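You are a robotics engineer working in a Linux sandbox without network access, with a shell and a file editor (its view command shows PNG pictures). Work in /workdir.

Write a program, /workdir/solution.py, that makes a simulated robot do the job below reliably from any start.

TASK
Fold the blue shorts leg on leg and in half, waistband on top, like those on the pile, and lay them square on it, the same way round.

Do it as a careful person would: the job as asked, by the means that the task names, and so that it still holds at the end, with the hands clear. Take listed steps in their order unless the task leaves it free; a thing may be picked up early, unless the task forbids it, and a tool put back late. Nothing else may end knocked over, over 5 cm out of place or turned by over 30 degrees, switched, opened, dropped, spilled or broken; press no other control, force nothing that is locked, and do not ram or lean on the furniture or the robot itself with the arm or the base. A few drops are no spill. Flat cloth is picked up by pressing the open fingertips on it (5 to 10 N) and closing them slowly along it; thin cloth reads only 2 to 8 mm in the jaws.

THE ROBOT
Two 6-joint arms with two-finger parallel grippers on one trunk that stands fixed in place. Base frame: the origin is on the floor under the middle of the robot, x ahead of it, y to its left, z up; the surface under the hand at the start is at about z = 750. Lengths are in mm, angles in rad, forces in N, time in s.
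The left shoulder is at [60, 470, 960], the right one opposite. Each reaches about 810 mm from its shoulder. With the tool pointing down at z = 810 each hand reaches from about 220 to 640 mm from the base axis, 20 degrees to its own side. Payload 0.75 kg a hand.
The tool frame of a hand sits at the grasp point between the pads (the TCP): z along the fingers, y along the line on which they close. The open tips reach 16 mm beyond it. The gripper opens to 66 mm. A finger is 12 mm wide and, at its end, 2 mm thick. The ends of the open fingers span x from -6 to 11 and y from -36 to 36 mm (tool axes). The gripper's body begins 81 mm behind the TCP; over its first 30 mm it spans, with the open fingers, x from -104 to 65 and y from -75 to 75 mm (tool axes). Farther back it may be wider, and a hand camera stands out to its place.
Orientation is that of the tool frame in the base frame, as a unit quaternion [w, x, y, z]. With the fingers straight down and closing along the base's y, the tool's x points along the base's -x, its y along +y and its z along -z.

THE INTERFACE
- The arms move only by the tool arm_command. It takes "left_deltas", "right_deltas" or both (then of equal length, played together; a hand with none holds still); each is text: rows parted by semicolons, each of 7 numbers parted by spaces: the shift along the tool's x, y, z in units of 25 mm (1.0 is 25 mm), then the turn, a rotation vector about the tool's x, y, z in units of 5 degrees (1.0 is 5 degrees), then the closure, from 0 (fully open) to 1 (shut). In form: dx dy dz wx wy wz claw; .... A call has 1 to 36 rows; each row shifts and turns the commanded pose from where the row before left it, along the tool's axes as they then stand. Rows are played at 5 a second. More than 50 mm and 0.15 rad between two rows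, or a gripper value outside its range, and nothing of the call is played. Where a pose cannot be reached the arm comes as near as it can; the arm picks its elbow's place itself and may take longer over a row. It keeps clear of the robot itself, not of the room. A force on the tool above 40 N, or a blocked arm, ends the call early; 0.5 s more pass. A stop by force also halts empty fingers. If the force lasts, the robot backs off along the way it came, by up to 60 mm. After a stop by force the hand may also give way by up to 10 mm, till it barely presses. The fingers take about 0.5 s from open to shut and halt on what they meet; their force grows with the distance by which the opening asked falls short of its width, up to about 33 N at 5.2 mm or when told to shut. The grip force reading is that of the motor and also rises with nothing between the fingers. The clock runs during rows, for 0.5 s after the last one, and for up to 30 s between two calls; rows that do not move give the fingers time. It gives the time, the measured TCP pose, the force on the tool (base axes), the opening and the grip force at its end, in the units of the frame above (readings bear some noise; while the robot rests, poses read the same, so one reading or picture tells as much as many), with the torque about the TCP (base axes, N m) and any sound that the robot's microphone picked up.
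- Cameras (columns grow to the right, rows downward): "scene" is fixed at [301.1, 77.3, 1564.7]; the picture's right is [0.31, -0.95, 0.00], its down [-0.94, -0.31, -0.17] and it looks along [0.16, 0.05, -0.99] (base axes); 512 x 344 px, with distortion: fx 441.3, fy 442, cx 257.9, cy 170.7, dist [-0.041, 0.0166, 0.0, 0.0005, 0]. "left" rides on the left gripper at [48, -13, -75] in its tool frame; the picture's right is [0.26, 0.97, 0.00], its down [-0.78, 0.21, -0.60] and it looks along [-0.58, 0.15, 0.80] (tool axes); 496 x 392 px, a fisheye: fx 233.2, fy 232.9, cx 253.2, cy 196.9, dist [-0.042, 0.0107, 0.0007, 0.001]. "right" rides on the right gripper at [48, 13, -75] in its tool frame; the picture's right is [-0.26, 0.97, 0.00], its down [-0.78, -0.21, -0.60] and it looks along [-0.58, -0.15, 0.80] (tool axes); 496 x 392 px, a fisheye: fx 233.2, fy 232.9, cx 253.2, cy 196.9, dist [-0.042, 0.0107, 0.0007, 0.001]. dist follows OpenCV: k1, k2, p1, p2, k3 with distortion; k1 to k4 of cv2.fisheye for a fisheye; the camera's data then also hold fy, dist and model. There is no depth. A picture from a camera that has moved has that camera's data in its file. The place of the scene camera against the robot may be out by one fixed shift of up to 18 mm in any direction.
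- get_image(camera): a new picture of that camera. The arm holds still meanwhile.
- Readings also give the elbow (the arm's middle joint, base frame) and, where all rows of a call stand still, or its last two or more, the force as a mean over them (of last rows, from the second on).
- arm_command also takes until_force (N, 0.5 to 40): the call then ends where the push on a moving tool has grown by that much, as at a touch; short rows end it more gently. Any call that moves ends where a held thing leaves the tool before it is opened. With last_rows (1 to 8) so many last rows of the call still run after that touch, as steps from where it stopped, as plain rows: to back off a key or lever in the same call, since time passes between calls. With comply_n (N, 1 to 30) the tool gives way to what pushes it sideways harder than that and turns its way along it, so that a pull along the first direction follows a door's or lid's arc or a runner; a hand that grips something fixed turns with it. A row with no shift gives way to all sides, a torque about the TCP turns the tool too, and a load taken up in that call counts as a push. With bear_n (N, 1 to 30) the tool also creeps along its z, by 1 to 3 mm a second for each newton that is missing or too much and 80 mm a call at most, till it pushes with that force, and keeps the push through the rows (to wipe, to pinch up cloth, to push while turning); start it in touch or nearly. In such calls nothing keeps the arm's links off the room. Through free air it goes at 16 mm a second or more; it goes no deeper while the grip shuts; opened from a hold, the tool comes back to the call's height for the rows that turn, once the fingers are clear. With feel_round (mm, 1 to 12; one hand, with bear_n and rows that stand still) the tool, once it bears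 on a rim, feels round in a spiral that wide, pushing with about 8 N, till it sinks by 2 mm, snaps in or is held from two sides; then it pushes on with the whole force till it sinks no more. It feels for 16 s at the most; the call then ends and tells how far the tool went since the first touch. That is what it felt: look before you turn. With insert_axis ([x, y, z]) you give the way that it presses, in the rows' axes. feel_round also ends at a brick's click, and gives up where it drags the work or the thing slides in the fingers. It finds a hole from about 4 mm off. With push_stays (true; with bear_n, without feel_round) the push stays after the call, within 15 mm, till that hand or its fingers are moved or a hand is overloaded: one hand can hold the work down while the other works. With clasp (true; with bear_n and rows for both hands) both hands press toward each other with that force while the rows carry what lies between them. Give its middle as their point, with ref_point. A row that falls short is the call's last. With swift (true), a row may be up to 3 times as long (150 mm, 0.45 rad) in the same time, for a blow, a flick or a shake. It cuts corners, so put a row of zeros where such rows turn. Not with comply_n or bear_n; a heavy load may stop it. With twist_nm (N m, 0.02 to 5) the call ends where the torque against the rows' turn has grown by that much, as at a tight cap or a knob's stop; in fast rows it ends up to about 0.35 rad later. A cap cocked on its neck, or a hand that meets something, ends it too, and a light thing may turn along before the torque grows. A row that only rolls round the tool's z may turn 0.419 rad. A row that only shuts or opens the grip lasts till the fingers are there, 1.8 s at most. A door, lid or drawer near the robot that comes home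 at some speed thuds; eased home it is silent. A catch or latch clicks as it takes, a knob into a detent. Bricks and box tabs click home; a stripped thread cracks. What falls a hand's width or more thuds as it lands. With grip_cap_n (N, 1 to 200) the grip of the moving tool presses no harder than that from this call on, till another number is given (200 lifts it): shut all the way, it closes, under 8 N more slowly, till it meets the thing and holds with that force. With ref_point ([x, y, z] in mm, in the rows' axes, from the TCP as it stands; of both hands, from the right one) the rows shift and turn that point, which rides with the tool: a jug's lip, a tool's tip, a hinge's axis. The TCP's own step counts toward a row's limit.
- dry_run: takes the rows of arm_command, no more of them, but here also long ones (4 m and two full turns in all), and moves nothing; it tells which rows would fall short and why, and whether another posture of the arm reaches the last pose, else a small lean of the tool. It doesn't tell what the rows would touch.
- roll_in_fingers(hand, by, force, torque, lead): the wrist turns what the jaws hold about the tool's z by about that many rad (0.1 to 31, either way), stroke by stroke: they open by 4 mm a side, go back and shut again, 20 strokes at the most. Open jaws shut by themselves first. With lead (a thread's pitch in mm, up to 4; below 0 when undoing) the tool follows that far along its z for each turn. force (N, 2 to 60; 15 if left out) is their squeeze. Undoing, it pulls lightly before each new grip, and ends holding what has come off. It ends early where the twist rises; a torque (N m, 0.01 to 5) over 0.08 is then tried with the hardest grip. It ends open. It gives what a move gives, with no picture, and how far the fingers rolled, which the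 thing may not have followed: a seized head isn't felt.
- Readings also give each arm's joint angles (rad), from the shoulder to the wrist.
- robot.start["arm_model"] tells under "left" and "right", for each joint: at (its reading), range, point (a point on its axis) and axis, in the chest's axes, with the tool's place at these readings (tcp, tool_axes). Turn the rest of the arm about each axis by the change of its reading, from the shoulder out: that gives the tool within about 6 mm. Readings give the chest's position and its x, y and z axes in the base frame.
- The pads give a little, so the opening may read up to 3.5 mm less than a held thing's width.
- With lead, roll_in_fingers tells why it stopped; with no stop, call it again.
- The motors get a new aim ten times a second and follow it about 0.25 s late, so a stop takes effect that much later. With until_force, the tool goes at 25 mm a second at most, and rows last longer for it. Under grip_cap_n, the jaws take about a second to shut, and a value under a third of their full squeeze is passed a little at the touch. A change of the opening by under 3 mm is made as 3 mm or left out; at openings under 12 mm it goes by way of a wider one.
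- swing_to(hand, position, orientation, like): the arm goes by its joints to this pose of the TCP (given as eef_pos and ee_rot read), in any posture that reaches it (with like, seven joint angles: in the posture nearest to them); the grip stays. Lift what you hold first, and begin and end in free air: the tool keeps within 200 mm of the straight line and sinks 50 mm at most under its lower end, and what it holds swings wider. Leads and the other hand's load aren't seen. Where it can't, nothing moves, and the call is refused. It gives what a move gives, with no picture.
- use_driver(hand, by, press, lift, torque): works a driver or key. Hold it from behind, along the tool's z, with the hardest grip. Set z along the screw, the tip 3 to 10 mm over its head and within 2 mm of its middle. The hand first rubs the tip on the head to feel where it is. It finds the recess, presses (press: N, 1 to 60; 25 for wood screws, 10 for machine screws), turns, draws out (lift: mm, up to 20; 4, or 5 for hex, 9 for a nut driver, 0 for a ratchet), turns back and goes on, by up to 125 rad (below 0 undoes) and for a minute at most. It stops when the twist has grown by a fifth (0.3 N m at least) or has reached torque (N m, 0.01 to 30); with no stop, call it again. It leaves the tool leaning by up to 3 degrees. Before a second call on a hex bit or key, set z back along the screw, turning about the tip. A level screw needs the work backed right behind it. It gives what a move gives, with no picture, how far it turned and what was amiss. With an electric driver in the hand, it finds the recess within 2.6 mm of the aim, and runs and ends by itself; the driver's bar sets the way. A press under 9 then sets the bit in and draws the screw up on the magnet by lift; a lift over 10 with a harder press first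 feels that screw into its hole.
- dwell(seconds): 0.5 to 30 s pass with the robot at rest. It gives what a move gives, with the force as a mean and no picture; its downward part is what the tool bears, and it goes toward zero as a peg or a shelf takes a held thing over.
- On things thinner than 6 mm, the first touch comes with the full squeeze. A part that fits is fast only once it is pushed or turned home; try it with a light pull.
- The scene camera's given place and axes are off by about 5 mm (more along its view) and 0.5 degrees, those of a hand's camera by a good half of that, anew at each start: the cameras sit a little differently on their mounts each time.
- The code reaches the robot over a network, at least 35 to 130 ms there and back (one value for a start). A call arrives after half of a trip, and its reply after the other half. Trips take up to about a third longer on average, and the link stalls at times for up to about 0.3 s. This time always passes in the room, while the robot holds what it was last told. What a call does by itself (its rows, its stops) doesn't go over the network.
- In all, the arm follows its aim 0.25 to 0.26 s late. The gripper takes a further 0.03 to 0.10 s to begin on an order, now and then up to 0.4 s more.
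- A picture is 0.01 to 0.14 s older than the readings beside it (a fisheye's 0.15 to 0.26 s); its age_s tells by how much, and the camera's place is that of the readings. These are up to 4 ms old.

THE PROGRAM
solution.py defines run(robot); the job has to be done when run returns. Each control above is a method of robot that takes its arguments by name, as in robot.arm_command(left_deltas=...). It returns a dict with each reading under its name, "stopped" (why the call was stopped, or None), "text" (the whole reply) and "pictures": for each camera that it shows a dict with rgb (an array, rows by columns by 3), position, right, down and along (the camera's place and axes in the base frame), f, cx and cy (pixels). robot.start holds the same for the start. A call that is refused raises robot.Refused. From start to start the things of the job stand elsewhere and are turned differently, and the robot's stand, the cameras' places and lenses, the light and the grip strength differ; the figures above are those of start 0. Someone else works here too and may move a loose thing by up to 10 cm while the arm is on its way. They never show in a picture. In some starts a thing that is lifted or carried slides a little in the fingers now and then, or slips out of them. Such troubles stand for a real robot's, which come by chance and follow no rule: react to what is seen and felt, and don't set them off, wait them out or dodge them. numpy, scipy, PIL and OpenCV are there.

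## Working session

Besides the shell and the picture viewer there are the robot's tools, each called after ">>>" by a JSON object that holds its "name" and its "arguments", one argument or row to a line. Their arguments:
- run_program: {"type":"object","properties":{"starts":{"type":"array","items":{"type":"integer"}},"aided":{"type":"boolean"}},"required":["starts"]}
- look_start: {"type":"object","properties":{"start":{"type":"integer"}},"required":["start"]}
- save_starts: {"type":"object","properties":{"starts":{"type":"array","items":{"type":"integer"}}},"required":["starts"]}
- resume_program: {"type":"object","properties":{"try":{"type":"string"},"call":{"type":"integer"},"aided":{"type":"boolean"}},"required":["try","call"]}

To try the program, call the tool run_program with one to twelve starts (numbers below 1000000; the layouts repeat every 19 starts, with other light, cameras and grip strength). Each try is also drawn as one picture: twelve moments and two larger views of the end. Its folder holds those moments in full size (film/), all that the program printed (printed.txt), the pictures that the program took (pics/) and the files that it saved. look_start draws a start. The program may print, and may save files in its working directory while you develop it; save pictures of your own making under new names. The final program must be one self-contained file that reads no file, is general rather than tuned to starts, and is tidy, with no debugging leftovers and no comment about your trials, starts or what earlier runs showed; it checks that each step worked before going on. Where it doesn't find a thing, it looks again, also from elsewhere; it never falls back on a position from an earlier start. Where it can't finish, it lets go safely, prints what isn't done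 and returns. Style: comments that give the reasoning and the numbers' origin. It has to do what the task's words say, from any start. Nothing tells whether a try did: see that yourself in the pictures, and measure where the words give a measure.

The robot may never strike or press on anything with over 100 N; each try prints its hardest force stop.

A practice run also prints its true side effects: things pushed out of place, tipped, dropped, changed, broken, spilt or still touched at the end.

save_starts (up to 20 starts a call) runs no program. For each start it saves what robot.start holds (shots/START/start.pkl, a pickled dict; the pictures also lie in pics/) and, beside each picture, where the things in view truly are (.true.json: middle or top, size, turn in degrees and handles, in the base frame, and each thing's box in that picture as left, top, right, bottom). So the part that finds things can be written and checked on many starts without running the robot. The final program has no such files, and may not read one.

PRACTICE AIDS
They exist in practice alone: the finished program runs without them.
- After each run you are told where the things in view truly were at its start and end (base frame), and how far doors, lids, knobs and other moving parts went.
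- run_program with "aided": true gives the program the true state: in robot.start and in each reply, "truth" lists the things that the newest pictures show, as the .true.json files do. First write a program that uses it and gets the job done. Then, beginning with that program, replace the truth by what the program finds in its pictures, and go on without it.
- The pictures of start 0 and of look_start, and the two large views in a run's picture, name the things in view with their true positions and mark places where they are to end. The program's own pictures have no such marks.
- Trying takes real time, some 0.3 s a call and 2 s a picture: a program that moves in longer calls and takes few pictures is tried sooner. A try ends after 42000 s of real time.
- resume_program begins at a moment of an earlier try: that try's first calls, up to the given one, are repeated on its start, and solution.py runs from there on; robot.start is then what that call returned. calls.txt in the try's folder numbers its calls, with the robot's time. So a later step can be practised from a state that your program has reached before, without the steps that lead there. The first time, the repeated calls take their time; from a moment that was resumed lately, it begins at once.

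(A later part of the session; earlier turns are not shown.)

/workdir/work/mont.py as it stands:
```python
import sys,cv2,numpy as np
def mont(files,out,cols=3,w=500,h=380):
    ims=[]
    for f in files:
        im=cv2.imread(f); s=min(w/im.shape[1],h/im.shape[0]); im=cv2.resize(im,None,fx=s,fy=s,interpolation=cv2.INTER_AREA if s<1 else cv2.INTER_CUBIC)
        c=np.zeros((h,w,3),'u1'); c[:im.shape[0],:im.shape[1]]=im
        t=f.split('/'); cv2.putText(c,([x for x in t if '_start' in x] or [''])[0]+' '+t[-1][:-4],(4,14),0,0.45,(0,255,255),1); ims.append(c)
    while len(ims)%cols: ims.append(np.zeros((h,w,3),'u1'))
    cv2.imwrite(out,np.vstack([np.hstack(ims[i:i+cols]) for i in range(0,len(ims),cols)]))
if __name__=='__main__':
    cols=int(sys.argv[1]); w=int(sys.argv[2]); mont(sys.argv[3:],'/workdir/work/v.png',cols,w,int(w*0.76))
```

```bash
cd /workdir && cat work/e8.py
```

```text
FOLDED_ONCE = Outline([(u, -v) for u, v in HALF])

class Job:
    def __init__(self, robot):
        self.robot, self.hands, self.scene = robot, Hands(robot), SceneMount()

    def look(self, camera):
        return View(self.robot.get_image(camera=camera)['pictures'][camera], self.scene if camera == 'scene' else self.hands[camera])

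    def survey(self):
        hands = self.hands
        views = [View(p, self.scene if c == 'scene' else hands[c]) for c, p in self.robot.start['pictures'].items()]
        shorts, _ = calibrate(views, search(views, FLAT, Frame(250, 0, 0), (150, 250, 40)))
        for u, v, z in ((170, 150, 1000), (30, 150, 870)):
            hands.move({n: [(*hands[n].outstretched(shorts.point(u, s * v, z), shorts.yaw), 0)] for n, s in zip(HANDS, (1, -1))}, hold=1)
            views += [self.look(n) for n in HANDS]
        shorts, misfit = calibrate(views, shorts)
        log('shorts', shorts.values(), np.round(misfit, 2).tolist())
        return shorts

    def hover(self, poses, height, claw, exact=True):
        hands = self.hands
        hands.move({n: [(p + (height + 30) * UP, R, claw), (p + height * UP, R)] for n, (p, R) in poses.items()})
        if exact:
            hands.settle({n: (p + height * UP, R) for n, (p, R) in poses.items()})

    def touch(self, name, force, floor=CLOTH):
        arm = self.hands[name]
        for _ in range(3):
            if self.hands.bear(name, [arm.claw] * 6, force) < 6 or arm.pose()[0][2] < floor + 1: break
        show(self, 'touch', [name])

    def shut(self, name, force=6):
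        hands, arm, mode = self.hands, self.hands[name], self.p['grip']
        slow = list(np.linspace(0, 0.7, 7)[1:])
        if mode == 'fast': hands.bear(name, slow + [1] * 5, force)
        else:
            hands.bear(name, slow + [0.85, 1, 1, 1, 1], force); show(self, 'shut0', [name])
            if arm.squeeze < 18:
                if mode == 'again': hands.bear(name, [1 - (arm.gap + 5) / 66] * 2 + [1] * 4, force)
                else: hands.bear(name, [1] * 4, force, grip_cap_n=32)
        show(self, 'shut', [name])

    def rise(self, names, height=60, claw=None):
        self.hands.shift({n: height * UP for n in names}, claw); self.hands.resync(*names)

    def pinch_pose(self, name, tip, yaw):
        for d in range(0, 60, 5):
            for y in (yaw + d, yaw - d):
                pose = self.hands[name].level(tip, y)
                if pose and pose[1][2, 2] < -0.85: return pose
        return self.hands[name].level(tip, bearing(tip - self.hands[name].shoulder))

    def slide_legs(self, shorts, u, v, by):
        hands = self.hands
        def pose(n, s, w, z=CLOTH):
            tip = shorts.point(u, s * w, z); R = orient(shorts.yaw, 20, shorts.yaw - 90 * s)
            return (tip, R) if hands[n].reaches(tip, R) else hands[n].outstretched(tip, shorts.yaw)
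        self.hover({n: (pose(n, s, v)[0], pose(n, s, v - by)[1]) for n, s in zip(HANDS, (1, -1))}, 12, 1, False)
        for n in HANDS: self.touch(n, 4)
        hands.shift({n: -s * by * shorts.v for n, s in zip(HANDS, (1, -1))}, step=15); show(self, 'slid')
        self.rise(HANDS, 70, None)

    def first_fold(self, shorts):
        hands = self.hands; L, R = hands['left'], hands['right']; uH = 50; p = self.p
        self.slide_legs(shorts, 45, 150, 55)
        hands.move({'right': [(*R.outstretched(shorts.point(300, -280, 850), 0), 1)], 'left': [(*L.outstretched(shorts.point(25, 0, 830), shorts.yaw), 0)]}, hold=1)
        snap(self, 'gap', ['left']); H = shorts.point(uH, 0)
        W0 = shorts.point(435, 0); yaw = bearing(W0 - H)
        pose = self.pinch_pose('left', H, shorts.yaw); self.hover({'left': pose}, 12, 0)
        self.touch('left', 6); self.shut('left')
        H = L.pose()[0]
        for psi in range(-10, -60, -2):
            W = H + (435 - uH) * heading(psi)
            if R.reaches(W, orient(psi, 20, psi), 570) or R.reaches(W, orient(psi + 20, 24, psi + 20), 570): break
        P = shorts.point(400, -165)
        self.hover({'right': R.outstretched(P, 0)}, 12, 1, False); self.touch('right', 4)
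        below = R.command[0][2] - R.reading[0][2] + R.pose()[0][2] - P[2]
        angs = np.linspace(0, psi - yaw, 7)[1:]
        hands.move({'right': [R.outstretched(H + turn(np.radians(a) * UP) @ at_height(P - H, 0) + (P[2] - H[2] + below) * UP, a) for a in angs],
                    'left': [(H + 8 * UP, turn(np.radians(a) * UP) @ pose[1]) for a in angs]}, step=35); show(self, 'dragged')
        self.rise(['right'], 70)
        seat = Frame(*(H - uH * heading(psi))[:2], psi)
        hands.move({'right': [(*R.outstretched(seat.point(360, -20, 900), psi), 0)]}, hold=1)
        view = self.look('right'); snap(self, 'dragged', ['scene', 'right'])
        seat, uv = fit([view], FLAT, seat, lambda u, v: u > 330); log('seat', psi, seat.values(), len(uv), 'neck', seat.point(483, 0))
        W = seat.point(435, 0); pose = self.pinch_pose('right', W, seat.yaw); log('W', W, np.linalg.norm(W - H), 'yaw', bearing(-pose[1][:, 0]))
        self.hover({'right': pose}, 12, 0)
        self.touch('right', 6); self.shut('right')
        span = 435 - uH - 4
        def both(W, psi, zH, least=0):
            H = at_height(W - np.sqrt(span ** 2 - (zH - W[2]) ** 2) * heading(psi), zH)
            return {'right': R.outstretched(W, psi, 585), 'left': L.outstretched(H, psi, 590, least)}
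        def go(seq, **kw):
            seq = [both(*s) for s in seq]; hands.move({n: [s[n] for s in seq] for n in HANDS}, **kw)
        W = R.pose()[0]; H = L.pose()[0]; psi0 = bearing(W - H)
        Ws, psis, We, psie = np.array([625, -385, 1050.]), -21, np.array([650, -80, 0.]), -22
        hands.shift({n: 60 * UP for n in HANDS}); show(self, 'lift'); hands.resync(*HANDS)
        W = W + 60 * UP
        go([(at_height(W + (Ws - W) * s * s, W[2] + (1050 - W[2]) * s), psi0 + (psis - psi0) * s * s, W[2] + (1050 - W[2]) * s) for s in np.linspace(0, 1, 7)[1:]])
        z0, low, speed = p['z0'], p['low'], p['speed']
        go([(at_height(Ws, z0 - low), psis, z0)], hold=3); show(self, 'top'); snap(self, 'top', ['scene', 'left', 'right'])
        seq = []
        for a in np.linspace(0, 1, round(9 / speed) + 1)[1:]:
            s = a + 0.16 * np.sin(np.pi * a); h = 1 - a + 0.17 * np.sin(np.pi * a)
            seq.append((at_height(Ws + (We - Ws) * s, 765 + (z0 - low - 765) * h), psis + (psie - psis) * s, 765 + (z0 - 765) * h, 20))
        go(seq, step=140, swift=True); show(self, 'down'); snap(self, 'down')
        hands.shift({n: 0 * UP for n in HANDS}, 0.5); self.rise(HANDS, 90)
        psi = psie - 2
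        return Frame(*(We - 435 * heading(psi) + 33 * heading(psi + 90))[:2], psi)

    def find_piece(self, piece):
        hands = self.hands
        hands.move({n: [(*hands[n].outstretched(piece.point(u, v, 980), piece.yaw), 0)] for n, u, v in zip(HANDS, (150, 230), (60, -260))}, hold=1)
        views = [self.look(n) for n in HANDS]; snap(self, 'piece', ['left', 'right', 'scene'])
        piece = search(views, FOLDED_ONCE, piece, (60, 60, 15)); piece, uv = fit(views, FOLDED_ONCE, piece, lambda u, v: u > -100, 762)
        log('piece', piece.values(), len(uv), sum(v.edge_rays.shape[1] for v in views))
        return piece

    def find_pile(self, pile):
        self.hands.move({'left': [(*self.hands['left'].outstretched(pile.point(-60, 0, 1030), 0), 0)]}, hold=1)
        snap(self, 'pile', ['left']); c, yaw = self.seen['folded beige shorts']
        return Frame(c[0], c[1], yaw + 90)

    def drag_pile(self, pile, goal, v, z, force):
        hands = self.hands; L = hands['left']
        def miss(u):
            yaw, step = pile.yaw, (goal.point(u, v) - pile.point(u, v)) / 20
            for _ in range(20):
                r = Frame(0, 0, yaw).point(u, v, 0)
                yaw += np.degrees(np.cross(r, step)[2] / (170 ** 2 + r @ r))
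            return abs(yaw - goal.yaw)
        u = min(range(-90, 91, 5), key=miss); log('pull at', u, v, round(miss(u), 1))
        self.hover({'left': L.outstretched(pile.point(u, v, z), pile.yaw, 585)}, 15, 0, False); self.touch('left', force, z)
        p = L.pose()[0]; uv = pile.local(p); end = goal.point(*uv, p[2]); log('uv', uv)
        way = [L.outstretched(p + (end - p) * s - 1.2 * force * UP, pile.yaw + (goal.yaw - pile.yaw) * s, 585) for s in np.linspace(0, 1, 5)[1:]]
        hands.move({'left': way}, step=25); show(self, 'pulled', ['left']); self.rise(['left'], 80); log('goal', goal.values())
        return self.find_pile(goal)

    def push_pile(self, pile, goal):
        hands = self.hands; L = hands['left']
        d = goal.origin - pile.origin; mean = (pile.yaw + goal.yaw) / 2
        u = np.clip(170 ** 2 * np.radians(goal.yaw - pile.yaw) / np.linalg.norm(d) + 158 * np.tan(np.radians(bearing(d) - 90 - mean)), -95, 40); log('push at', u)
        def pose(f, v, z): return f.point(u, v, z), orient(f.yaw + 90, 18, f.yaw + 90)
        self.hover({'left': pose(pile, -200, 757)}, 30, 0, False); hands.move({'left': [pose(pile, -200, 765)]}); hands.settle({'left': pose(pile, -200, 756)}); show(self, 'beside', ['left'])
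        snap(self, 'beside', ['left'])
        hands.move({'left': [pose(Frame(*(pile.values() + (goal.values() - pile.values()) * s)), -165 - 10 * s, 755) for s in np.linspace(0, 1, 5)]}, step=22); show(self, 'pushed', ['left'])
        snap(self, 'pushed', ['left'])
        hands.shift({'left': -30 * goal.v}); self.rise(['left'], 100); log('goal', goal.values())
        return self.find_pile(goal)

    def second_fold(self, piece, pile):
        hands = self.hands; L, R = hands['left'], hands['right']; p = self.p
        a = piece.yaw; out = {'left': 1, 'right': -1}; lean = {'left': p['leanl'], 'right': p['lean']}
        tips = {'left': piece.point(207, -p['inset'], 760), 'right': piece.point(207, -288 + p['inset'], 760)}
        def pose(n, tip, psi, pitch=0):
            for more in range(0, 40, 2):
                Q = turn(np.radians(pitch) * heading(psi - 90)) @ orient(psi - 90 * out[n], lean[n] + more, psi - 90 * out[n])
                if hands[n].reaches(tip, Q, 590): break
            if more > 10: log('more', n, more, tip)
            return tip, Q
        self.hover({n: pose(n, tips[n], a) for n in HANDS}, 14, 0); show(self, 'overP'); snap(self, 'overP', ['left', 'right'])
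        for n in HANDS:
            self.touch(n, 6, 760); self.shut(n)
        snap(self, 'gripped', ['scene'])
        tips = {n: hands[n].pose()[0] for n in HANDS}; span = np.linalg.norm(tips['left'] - tips['right']); log('span', span)
        def both(left, psi, tilt, pitch):
            right = left - np.sqrt(span ** 2 - tilt ** 2) * heading(psi + 90) - tilt * UP
            return {'left': pose('left', left, psi, pitch), 'right': pose('right', right, psi, pitch)}
        def go(seq, **kw):
            seq = [both(*s) for s in seq]; hands.move({n: [s[n] for s in seq] for n in HANDS}, **kw)
        l = tips['left']; tilt = p['tilt']
        hands.shift({n: 60 * UP for n in HANDS}); hands.resync(*HANDS); show(self, 'lift2'); snap(self, 'lift2', ['left', 'right'])
        v = 158 - p['inset']; start = pile.point(215, v, 1045 + tilt / 2)
        mid = at_height(l + 0.25 * (start - l), 1045 + tilt / 2)
        go([(at_height(l, 940), a, tilt / 2, 5), (mid, a + (pile.yaw - a) / 4, tilt, 15), (start, pile.yaw, tilt, 45), (at_height(start, 1005 + tilt / 2), pile.yaw, tilt, 45)], hold=3); show(self, 'top2'); snap(self, 'top2', ['scene', 'left', 'right'])
        seq = []
        for t in np.linspace(0, 1, round(9 / p['speed2']) + 1)[1:]:
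            h = 1 - t + 0.12 * np.sin(np.pi * t)
            seq.append((pile.point(215 - (215 + 139 - 28) * t, v, 800 + (205 + tilt / 2) * h), pile.yaw, tilt * h, 45 - 38 * t))
        go(seq, step=140, swift=True); show(self, 'down2')
        hands.settle(both(*seq[-1]), 4, 1); show(self, 'down2'); snap(self, 'down2', ['scene', 'left', 'right'])
        hands.shift({n: 0 * UP for n in HANDS}, 0.65); hands.shift({n: -60 * hands[n].command[1][:, 2] for n in HANDS}, step=25); self.rise(HANDS, 70)
        hands.move({'right': [([300, -200, 1030], orient(30, 15, 30), 0)]}); snap(self, 'laid', ['scene'])

def run(robot):
    job = Job(robot); c = which(robot); job.p = p = dict(zip('grip z0 low speed leanl lean inset tilt speed2 back'.split(), PLAN[c])); log(p)
    shorts = job.survey()
    piece = job.find_piece(job.first_fold(shorts))
    job.hands.move({'right': [([330, -330, 1000], orient(0), 0)]})
    home = job.find_pile(Frame(400, shorts.origin[1] + 560, 0))
    outline = np.array([piece.point(u, v) for u, v in FOLDED_ONCE.corners] + [piece.point(u, 0) for u in range(60, 480, 10)]); h = -22
    for y in range(200, 600, 5):
        goal = Frame(402, y, h)
        if not (np.abs(goal.local(outline)) < [139 + 20, 158 + 20]).all(1).any(): break
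    pile = job.drag_pile(home, goal, -30, 782, 6)
    if np.linalg.norm(pile.origin - goal.origin) > 25 or abs(pile.yaw - goal.yaw) > 8: pile = job.drag_pile(pile, goal, -30, 782, 6)
    piece = job.find_piece(piece)
    job.second_fold(piece, pile)
    pile = job.find_pile(pile)
    if p['back'] == 'push': job.push_pile(pile, home)
    else: job.drag_pile(pile, home, 60, 800, p['back'])
    snap(job, 'end', ['scene'])

PLAN = {(462, 64): ('fast', 1025, 0, 1, 25, 36, 20, 0, 1, 'push'), (498, 135): ('again', 1025, 20, 1.8, 25, 36, 20, 30, 1, 8), (452, 56): ('cap', 1015, 0, 1, 25, 28, 20, 30, 1.8, 'push'),
        (431, 17): ('fast', 1025, 0, 1.8, 35, 36, 15, 0, 1.8, 12), (449, -97): ('again', 1035, 30, 1, 25, 36, 15, 30, 1, 8), (432, 2): ('cap', 1035, 0, 1.8, 25, 28, 20, 15, 1, 'push'),
        (469, -14): ('fast', 1015, 20, 1.3, 25, 28, 25, 36, 1.3, 5), (448, -65): ('again', 1025, 0, 1.3, 35, 36, 25, 0, 1.3, 'push'), (448, 85): ('again', 1015, 0, 1.8, 25, 36, 20, 45, 1, 'push'),
        (494, -110): ('fast', 1025, 0, 1.3, 25, 36, 15, 20, 1.3, 'push'), (436, 56): ('again', 1025, 20, 1, 25, 36, 20, 20, 1, 10), (471, -11): ('fast', 1035, 20, 1.3, 25, 36, 25, 30, 1.8, 8)}
```

View /workdir/start0/pics/000_scene.png

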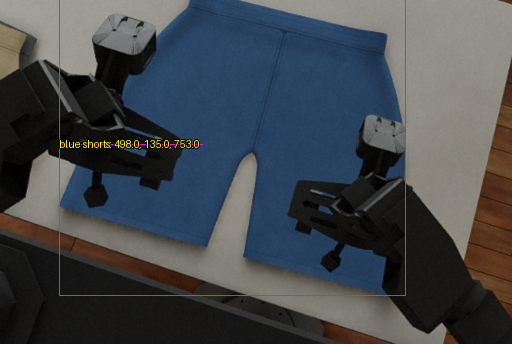

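```bash
cd /workdir && cat work/ks.py work/kt.py work/piledata.py work/fk.sh work/fake.py; ls runs/011_start2 runs/011_start2/pics | head -100; cat runs/011_start2/log.txt
```

```text
import sys,glob
sys.path.insert(0,'/workdir/work')
from mont import mont
# ks.py RUN tag_cam[:i],... width starts...   one row per start (or wraps at COLS env)
import os
run=sys.argv[1]; tags=sys.argv[2].split(','); w=int(sys.argv[3]); fs=[]
for s in sys.argv[4:]:
    for t in tags:
        t,_,i=t.partition(':'); l=sorted(glob.glob(f'/workdir/runs/{run}_start{s}/k*_{t}.png')); 
        fs.append(l[min(int(i or 0),len(l)-1)] if l else '/workdir/work/none.png')
mont(fs,'/workdir/work/v.png',int(os.environ.get('COLS',len(tags))),w,int(w*(0.675 if all('scene' in t for t in tags) else 0.79)))
"""kt.py RUN tags res x0,x1,y0,y1,z cols starts... : rectified top views of the k-pictures"""
import sys,glob,pickle,cv2,numpy as np
ns={}; exec(open('/workdir/src/a_core.py').read()+open('/workdir/src/b_vision.py').read(),ns)
def view(f):
    p=pickle.load(open(f[:-4]+'.pkl','rb')); p['rgb']=cv2.imread(f)[...,::-1]; return ns['View'](p,ns['SceneMount']())
def find(run,s,t):
    t,_,i=t.partition(':'); l=sorted(glob.glob(f'/workdir/runs/{run}_start{s}/k*_{t}.png')); return l[min(int(i or 0),len(l)-1)] if l else None
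def top(v,x0,x1,y0,y1,z,res):
    X,Y=np.meshgrid(np.arange(x1,x0,-res),np.arange(y1,y0,-res),indexing='ij')
    im=np.ascontiguousarray(np.clip(v.colours(np.stack([X,Y,X*0+z],-1))*(1.0),0,255).astype('u1')[...,::-1])
    for x in range(-1000,1000,100):
        if x0<x<x1: r=int((x1-x)/res); cv2.line(im,(0,r),(8,r),(0,255,255)); cv2.putText(im,str(x),(10,r+4),0,0.35,(0,0,255))
    for y in range(-1000,1000,100):
        if y0<y<y1: c=int((y1-y)/res); cv2.line(im,(c,0),(c,8),(0,255,255)); cv2.putText(im,str(y),(c-10,20),0,0.35,(0,0,255))
    return im
def sheet(ims,cols):
    while len(ims)%cols: ims.append(ims[0]*0)
    cv2.imwrite('/workdir/work/v.png',np.vstack([np.hstack(ims[i:i+cols]) for i in range(0,len(ims),cols)]))
if __name__=='__main__':
    run,tags,res=sys.argv[1],sys.argv[2].split(','),float(sys.argv[3]); box=list(map(float,sys.argv[4].split(','))); ims=[]
    for s in sys.argv[6:]:
        for t in tags:
            f=find(run,s,t)
            if not f: ims.append(ims[0]*0); continue
            im=top(view(f),*box,res); cv2.putText(im,f'{s} {t}',(30,im.shape[0]-6),0,0.45,(0,255,255)); ims.append(im)
    sheet(ims,int(sys.argv[5]))
import sys,re,glob; sys.path.insert(0,'/workdir/work')
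from kt import *
def data(run='011'):
    out=[]
    for d in sorted(glob.glob(f'/workdir/runs/{run}_start*')):
        t=open(d+'/log.txt').read(); m=re.search(r'# \w+ beige \[(.*?)\] (\S+)',t)
        fs=sorted(glob.glob(d+'/k*_pile_left.png'))
        # truth at each pile picture: last beige line before the next 'pull at'/'push at'/'piece' entry
        cur=None; seq=[]; blocks=re.split(r'(?m)^goal .*$',t)
        for i,b in enumerate(blocks[:3]):
            part=b.split('pull at')[0].split('overP')[0]
            for m in re.finditer(r'# \w+ beige \[(.*?)\] (\S+)',part): cur=[*map(float,m.group(1).split(','))][:2]+[float(m.group(2))+90]
            seq.append(cur)
        for f,c in zip(fs[:len(fs)-2],seq): out.append((f,c))
    return out
if __name__=='__main__':
    acc=[];ims=[]
    for f,c in data():
        F=ns['Frame'](*c); v=view(f)
        U,V=np.meshgrid(np.arange(200,-200,-0.5),np.arange(220,-220,-0.5),indexing='ij')
        col=v.colours(F.origin+U[...,None]*F.u+V[...,None]*F.v+[0,0,778]); acc.append(col)
        t=(col[...,2]-col[...,0])/(col[...,2]+col[...,0]+20); print(f[14:30],c,'beige',col[400:500,300:500].reshape(-1,3).mean(0).round(),np.median(t[400:500,300:500]).round(2),'table',np.median(t[650:750,800:]).round(2),col[650:750,800:].reshape(-1,3).mean(0).round())
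    im=np.ascontiguousarray(np.median(acc,0).astype('u1')[...,::-1])
    for k in range(-200,201,50):
        cv2.line(im,(0,(200-k)*2),(880,(200-k)*2),(0,0,255)); cv2.putText(im,str(k),(2,(200-k)*2-2),0,0.4,(0,0,255)); cv2.line(im,((220-k)*2,0),((220-k)*2,800),(0,0,255)); cv2.putText(im,str(k),((220-k)*2+2,12),0,0.4,(0,0,255))
    cv2.imwrite('/workdir/work/v.png',im)
#!/bin/sh
cd /tmp/f; for s in "$@"; do echo == $s; timeout 300 python /workdir/work/fake.py $s "
def fit(views,o,f,k,z=754): return f,np.zeros((0,2))
_s=search
def search(v,o,a,s): return _s(v,o,a,s) if o is FLAT else a
_fp=Job.find_pile
def fp(self,p):
    self.seen={'folded beige shorts':([p.origin[0],p.origin[1]],p.yaw-90)}
    return _fp(self,p)
Job.find_pile=fp
def snap(*a): pass
" 2>&1 | tail -${N:-8}; grep -E "^(back|goal|more|seat|pull|push at|W )" log.txt | tr '\n' ' '; echo; done
"""kinematic stand-in for catching coding errors and unreachable poses"""
import pickle,json,sys,numpy as np
from scipy.spatial.transform import Rotation as Rot
class Fake:
    class Refused(Exception): pass
    def __init__(s,n,ns):
        s.start=pickle.load(open(f'/workdir/shots/{n}/start.pkl','rb')); s.start['truth']=json.load(open(f'/workdir/shots/{n}/pics/000_scene.true.json'))['things']
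        s.ns=ns; s.arm={h:ns['Arm'](h,s.start) for h in ('left','right')}; s.st=dict(s.start); s.t=0
        s.cmd={h:(np.array(s.start[h+'_eef_pos']),a.reading[1]) for h,a in s.arm.items()}
        s.p0=dict(s.start['pictures']); s.c0=dict(s.cmd)
    def arm_command(s,**k):
        for h in s.arm:
            if h+'_deltas' not in k: continue
            p,R=s.cmd[h]; a=s.arm[h]; rows=[list(map(float,r.split())) for r in k[h+'_deltas'].split(';')]; worst=0; jump=0
            for r in rows:
                m=3 if k.get('swift') else 1; assert np.linalg.norm(r[:3])*25<=50*m and np.radians(np.linalg.norm(r[3:6])*5)<=0.15*m and 0<=r[6]<=1,r
                p=p+R@np.array(r[:3])*25; R=R@Rot.from_rotvec(np.radians(np.array(r[3:6])*5)).as_matrix()
                q=a.solve((p+16*R[:,2],R),a.joints); jump=max(jump,np.abs(q-a.joints).max()); a.joints=q; worst=max(worst,np.linalg.norm(a.chain(q)[0]-p-16*R[:,2]))
            if 'bear_n' in k: p=p.copy(); p[2]=752-16*R[2,2]+34*abs(R[2,1])*(1-r[6])
            if worst>4 or jump>0.45: print('   !! short',h,round(worst),'jump',round(jump,2),p.round(),a.joints.round(2))
            s.cmd[h]=(p-([0,0,1.2*k['bear_n']] if 'bear_n' in k else np.zeros(3)),R); x,y,z,w=Rot.from_matrix(R).as_quat()
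            s.st.update({h+'_eef_pos':p,h+'_ee_rot':[w,x,y,z],h+'_joint angles':np.insert(a.joints,2,0),h+'_finger_gap':max(4,66*(1-r[6]))})
        s.t+=0.2*len(rows)+0.6; s.st['t']=s.t; s.st['stopped']=None; return s.st
    def get_image(s,camera): return dict(s.st,pictures={camera:s.p0[camera]})
if __name__=='__main__':
    ns={}; exec(compile(open('/workdir/solution.py').read(),'solution.py','exec'),ns)
    if len(sys.argv)>2: exec(sys.argv[2],ns)
    ns['run'](Fake(int(sys.argv[1]),ns))
runs/011_start2:
calls.txt
film
film.png
k01_gap_left.pkl
k01_gap_left.png
k02_dragged_scene.pkl
k02_dragged_scene.png
k03_dragged_right.pkl
k03_dragged_right.png
k04_top_scene.pkl
k04_top_scene.png
k05_top_left.pkl
k05_top_left.png
k06_top_right.pkl
k06_top_right.png
k07_down_scene.pkl
k07_down_scene.png
k08_piece_left.pkl
k08_piece_left.png
k09_piece_right.pkl
k09_piece_right.png
k10_piece_scene.pkl
k10_piece_scene.png
k11_pile_left.pkl
k11_pile_left.png
k12_pile_left.pkl
k12_pile_left.png
k13_pile_left.pkl
k13_pile_left.png
k14_piece_left.pkl
k14_piece_left.png
k15_piece_right.pkl
k15_piece_right.png
k16_piece_scene.pkl
k16_piece_scene.png
k17_overP_left.pkl
k17_overP_left.png
k18_overP_right.pkl
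k18_overP_right.png
k19_gripped_scene.pkl
k19_gripped_scene.png
k20_lift2_left.pkl
k20_lift2_left.png
k21_lift2_right.pkl
k21_lift2_right.png
k22_top2_scene.pkl
k22_top2_scene.png
k23_top2_left.pkl
k23_top2_left.png
k24_top2_right.pkl
k24_top2_right.png
k25_down2_scene.pkl
k25_down2_scene.png
k26_down2_left.pkl
k26_down2_left.png
k27_down2_right.pkl
k27_down2_right.png
k28_laid_scene.pkl
k28_laid_scene.png
k29_pile_left.pkl
k29_pile_left.png
k30_beside_left.pkl
k30_beside_left.png
k31_pushed_left.pkl
k31_pushed_left.png
k32_pile_left.pkl
k32_pile_left.png
k33_end_scene.pkl
k33_end_scene.png
log.txt
pics
printed.txt
solution.py

runs/011_start2/pics:
000_left.json
000_left.png
000_right.json
000_right.png
000_scene.json
000_scene.png
002_left.json
002_left.png
003_right.json
003_right.png
006_left.json
006_left.png
007_right.json
007_right.png
018_left.json
018_left.png
034_right.json
034_right.png
035_scene.json
035_scene.png
036_right.json
036_right.png
049_scene.json
049_scene.png
{'grip': 'fast', 'z0': 1025, 'low': 0, 'speed': 1, 'leanl': 25, 'lean': 36, 'inset': 20, 'tilt': 0, 'speed2': 1, 'back': 'push'}
shorts [223.7  68.7  -1.7] [0.2, 0.19, 0.24, 0.25, 0.31, 0.24, 0.16]
touch t=12.6 l tip=[278. 213. 754.] off=[ 5. -4.  5.] F=[-3.  2. 12.] gap=0.0 sq=25.5
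touch t=16.1 r tip=[265. -75. 758.] off=[1. 7. 5.] F=[-1. -2.  8.] gap=0.0 sq=23.0
slid t=17.4 l tip=[281. 163. 754.] off=[10.  1.  5.] F=[-4.  8. 10.] gap=0.0 sq=25.9
slid t=17.4 r tip=[273. -29. 758.] off=[ 6. -1.  6.] F=[-4. -9.  8.] gap=0.0 sq=23.9
  # gap own [[201, -194, 752], [213, 331, 753], [702, 257, 755], [693, -139, 759]] neck [704.0, 57.0, 753.0] top 766.0
touch t=25.1 l tip=[274.  66. 755.] off=[ 3. -8.  7.] F=[-3.  4. 14.] gap=65.9 sq=0.0
shut t=28.3 l tip=[275.  65. 755.] off=[ 3. -8.  7.] F=[-2.  4.  9.] gap=3.6 sq=27.7
touch t=35.1 r tip=[ 621. -102.  760.] off=[3. 5. 5.] F=[-5. -3.  8.] gap=0.0 sq=23.4
dragged t=38.1 l tip=[277.  66. 758.] off=[ 2.  0. -5.] F=[-0.  1. -3.] gap=3.6 sq=27.8
dragged t=38.1 r tip=[ 479. -248.  756.] off=[ 7. 17.  2.] F=[8. 5. 7.] gap=0.0 sq=23.1
  # dragged own [[172, -170, 760], [303, 319, 763], [710, 44, 755], [530, -308, 759]] neck [620.0, -134.0, 752.0] top 804.0
seat -34 [190.5  79.9 -27.2] 99 neck [ 620.2 -140.7  754. ]
W [ 577.5 -118.8  754. ] 354.17804089888847 yaw -27.17718834314101
touch t=46.6 r tip=[ 578. -116.  761.] off=[12. -1.  7.] F=[-9. -9. 10.] gap=65.9 sq=0.0
shut t=55.0 r tip=[ 580. -113.  761.] off=[14.  2.  7.] F=[-6. -5.  8.] gap=8.0 sq=5.7
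lift t=55.9 l tip=[276.  69. 811.] off=[  1.   3. -12.] F=[ 0.  0. -5.] gap=3.6 sq=27.8
lift t=55.9 r tip=[ 571. -120.  792.] off=[  5.  -5. -22.] F=[15. 14. -4.] gap=7.6 sq=4.3
top t=61.3 l tip=[ 271. -246. 1044.] off=[ 2.  3. 19.] F=[0. 3. 0.] gap=3.6 sq=27.7
top t=61.3 r tip=[ 623. -382. 1038.] off=[-2.  3. 13.] F=[-6. -2. -1.] gap=4.4 sq=32.5
  # top own [[206, -246, 802], [215, -198, 795], [670, -356, 859], [659, -402, 867]] neck [671.0, -384.0, 1054.0] top 1057.0
down t=64.0 l tip=[295.  52. 783.] off=[ -1. -11.  18.] F=[ 0. -0.  3.] gap=3.6 sq=27.6
down t=64.0 r tip=[650. -82. 780.] off=[-1. -1. 15.] F=[-14.  -9.   4.] gap=4.4 sq=32.0
  # down own [[210, -170, 779], [206, -159, 751], [689, -166, 751], [688, -174, 771]] neck [686.0, -101.0, 802.0] top 802.0
  # piece own [[210, -170, 779], [206, -159, 751], [689, -166, 751], [688, -174, 771]] neck [695.0, -106.0, 791.0] top 791.0
piece [136.  132.9 -17. ] 136 250
  # pile own [[210, -170, 779], [206, -159, 751], [689, -166, 751], [688, -174, 771]] neck [695.0, -106.0, 791.0] top 791.0
  # pile beige [424.0, 645.0, 774.0] -88.0
  # pile grey  [417.0, 631.0, 758.0] -91.0
pull at 35 -30 0.1
touch t=77.9 l tip=[465. 611. 782.] off=[ 5. -6.  7.] F=[-2.  1. 10.] gap=65.3 sq=0.0
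uv [ 39.7 -35.7]
pulled t=82.4 l tip=[428. 204. 789.] off=[ 3. -3. 14.] F=[-7.  5.  2.] gap=65.5 sq=0.1
goal [402. 255. -22.]
  # pile own [[210, -170, 779], [206, -159, 751], [689, -166, 751], [688, -174, 771]] neck [695.0, -106.0, 791.0] top 791.0
  # pile beige [415.0, 428.0, 774.0] -103.0
  # pile grey  [412.0, 428.0, 758.0] -106.0
pull at 35 -30 0.3
touch t=90.8 l tip=[453. 384. 781.] off=[11. -7.  7.] F=[-1.  1. 12.] gap=65.5 sq=0.0
uv [ 47.1 -34.3]
pulled t=93.1 l tip=[449. 212. 782.] off=[17.  6.  8.] F=[-6.  9.  8.] gap=65.1 sq=0.1
goal [402. 255. -22.]
  # pile own [[210, -170, 779], [206, -159, 751], [689, -166, 751], [688, -174, 771]] neck [695.0, -106.0, 791.0] top 791.0
  # pile beige [419.0, 263.0, 774.0] -112.0
  # pile grey  [421.0, 267.0, 758.0] -115.0
  # piece own [[210, -170, 779], [206, -159, 751], [689, -166, 751], [688, -174, 771]] neck [695.0, -106.0, 791.0] top 791.0
piece [300.1 122.5 -23.9] 115 288
overP t=103.5 l tip=[481.  20. 774.] off=[ 4. -7. 14.] F=[-6.  5.  2.] gap=65.5 sq=0.0
overP t=103.5 r tip=[ 380. -208.  772.] off=[ 7.  3. 13.] F=[-2. -1. -2.] gap=65.9 sq=0.1
  # overP own [[211, -171, 779], [206, -159, 751], [689, -166, 751], [688, -174, 771]] neck [695.0, -106.0, 791.0] top 792.0
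touch t=105.5 l tip=[483.  20. 760.] off=[ 5. -7.  7.] F=[-12.  10.   7.] gap=65.3 sq=0.0
shut t=114.6 l tip=[489.  16. 759.] off=[ 12. -10.   7.] F=[ 1. -1.  9.] gap=8.0 sq=3.1
touch t=116.4 r tip=[ 382. -206.  759.] off=[9. 4. 7.] F=[-8. -9. 16.] gap=65.9 sq=0.0
shut t=119.6 r tip=[ 382. -205.  759.] off=[9. 6. 7.] F=[ 0. -1. -0.] gap=0.0 sq=22.9
  # gripped own [[210, -171, 779], [205, -159, 751], [686, -150, 751], [685, -158, 771]] neck [683.0, -63.0, 811.0] top 811.0
span 245.62636193820657
lift2 t=120.6 l tip=[480.  26. 784.] off=[0. 0. 0.] F=[ 5. -2. -6.] gap=2.1 sq=20.9
lift2 t=120.6 r tip=[ 381. -209.  813.] off=[0. 0. 0.] F=[ 5.  3. -6.] gap=0.0 sq=23.2
  # lift2 own [[211, -171, 780], [205, -159, 751], [683, -133, 751], [682, -141, 771]] neck [680.0, -57.0, 801.0] top 801.0
more left 14 [488.9  16.6 940. ]
more left 38 [ 534.2   90.  1045. ]
more right 18 [ 578.    82.7 1045. ]
more right 14 [ 578.    82.7 1005. ]
top2 t=125.1 l tip=[ 667.  312. 1008.] off=[-3.  1.  3.] F=[14. -1.  0.] gap=2.1 sq=20.6
top2 t=125.1 r tip=[ 575.   81. 1006.] off=[-3. -2.  0.] F=[-10. -14.  -1.] gap=0.0 sq=23.1
  # top2 own [[586, 166, 752], [577, 202, 751], [643, 417, 762], [666, 310, 751]] neck [784.0, 314.0, 812.0] top 1016.0
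down2 t=127.8 l tip=[376. 424. 817.] off=[ 8. -8. 17.] F=[ 2. -2.  3.] gap=2.1 sq=21.2
down2 t=127.8 r tip=[273. 202. 798.] off=[-3. -3. -3.] F=[ -3. -12.   3.] gap=0.0 sq=22.5
down2 t=128.6 l tip=[368. 432. 800.] off=[ 8. -8. 16.] F=[ 2. -1.  3.] gap=2.1 sq=20.7
down2 t=128.6 r tip=[273. 206. 798.] off=[-6. -2. -5.] F=[ -5. -19.   2.] gap=0.0 sq=23.2
  # down2 own [[590, 217, 751], [581, 252, 751], [625, 444, 751], [630, 375, 751]] neck [574.0, 361.0, 837.0] top 850.0
  # laid own [[588, 216, 751], [579, 251, 751], [625, 444, 751], [631, 375, 751]] neck [577.0, 358.0, 833.0] top 844.0
  # pile own [[588, 216, 751], [579, 251, 751], [625, 444, 751], [631, 375, 751]] neck [577.0, 358.0, 833.0] top 844.0
push at 40.0
beside t=144.8 l tip=[384.  67. 756.] off=[21. 21.  3.] F=[2. 2. 8.] gap=65.5 sq=0.2
  # beside own [[588, 216, 751], [579, 251, 751], [625, 444, 751], [631, 375, 751]] neck [577.0, 358.0, 833.0] top 844.0
pushed t=150.1 l tip=[469. 471. 757.] off=[-1. -1.  2.] F=[ 2. -2. -4.] gap=65.9 sq=0.1
  # pushed own [[658, 499, 751], [664, 534, 751], [758, 656, 751], [737, 613, 751]] neck [706.0, 633.0, 833.0] top 844.0
  # pushed grey  [537.0, 629.0, 758.0] -139.0
  # pushed beige [522.0, 613.0, 774.0] -137.0
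goal [424. 645.   2.]
  # pile own [[658, 499, 751], [664, 534, 751], [758, 656, 751], [737, 613, 751]] neck [706.0, 633.0, 833.0] top 844.0
  # end own [[658, 499, 751], [664, 534, 751], [758, 656, 751], [737, 613, 751]] neck [706.0, 633.0, 833.0] top 844.0
```

```bash
cd /workdir && COLS=4 python work/ks.py 011 pile_left:0 400 1 2 3 7 8 9 10 11 12 14 15 16 && cp work/v.png work/v2.png && COLS=4 python work/ks.py 009 piece_scene:0,laid_scene 400 2 3 7 8 14 15 16 12
```

```text
(no output)
```

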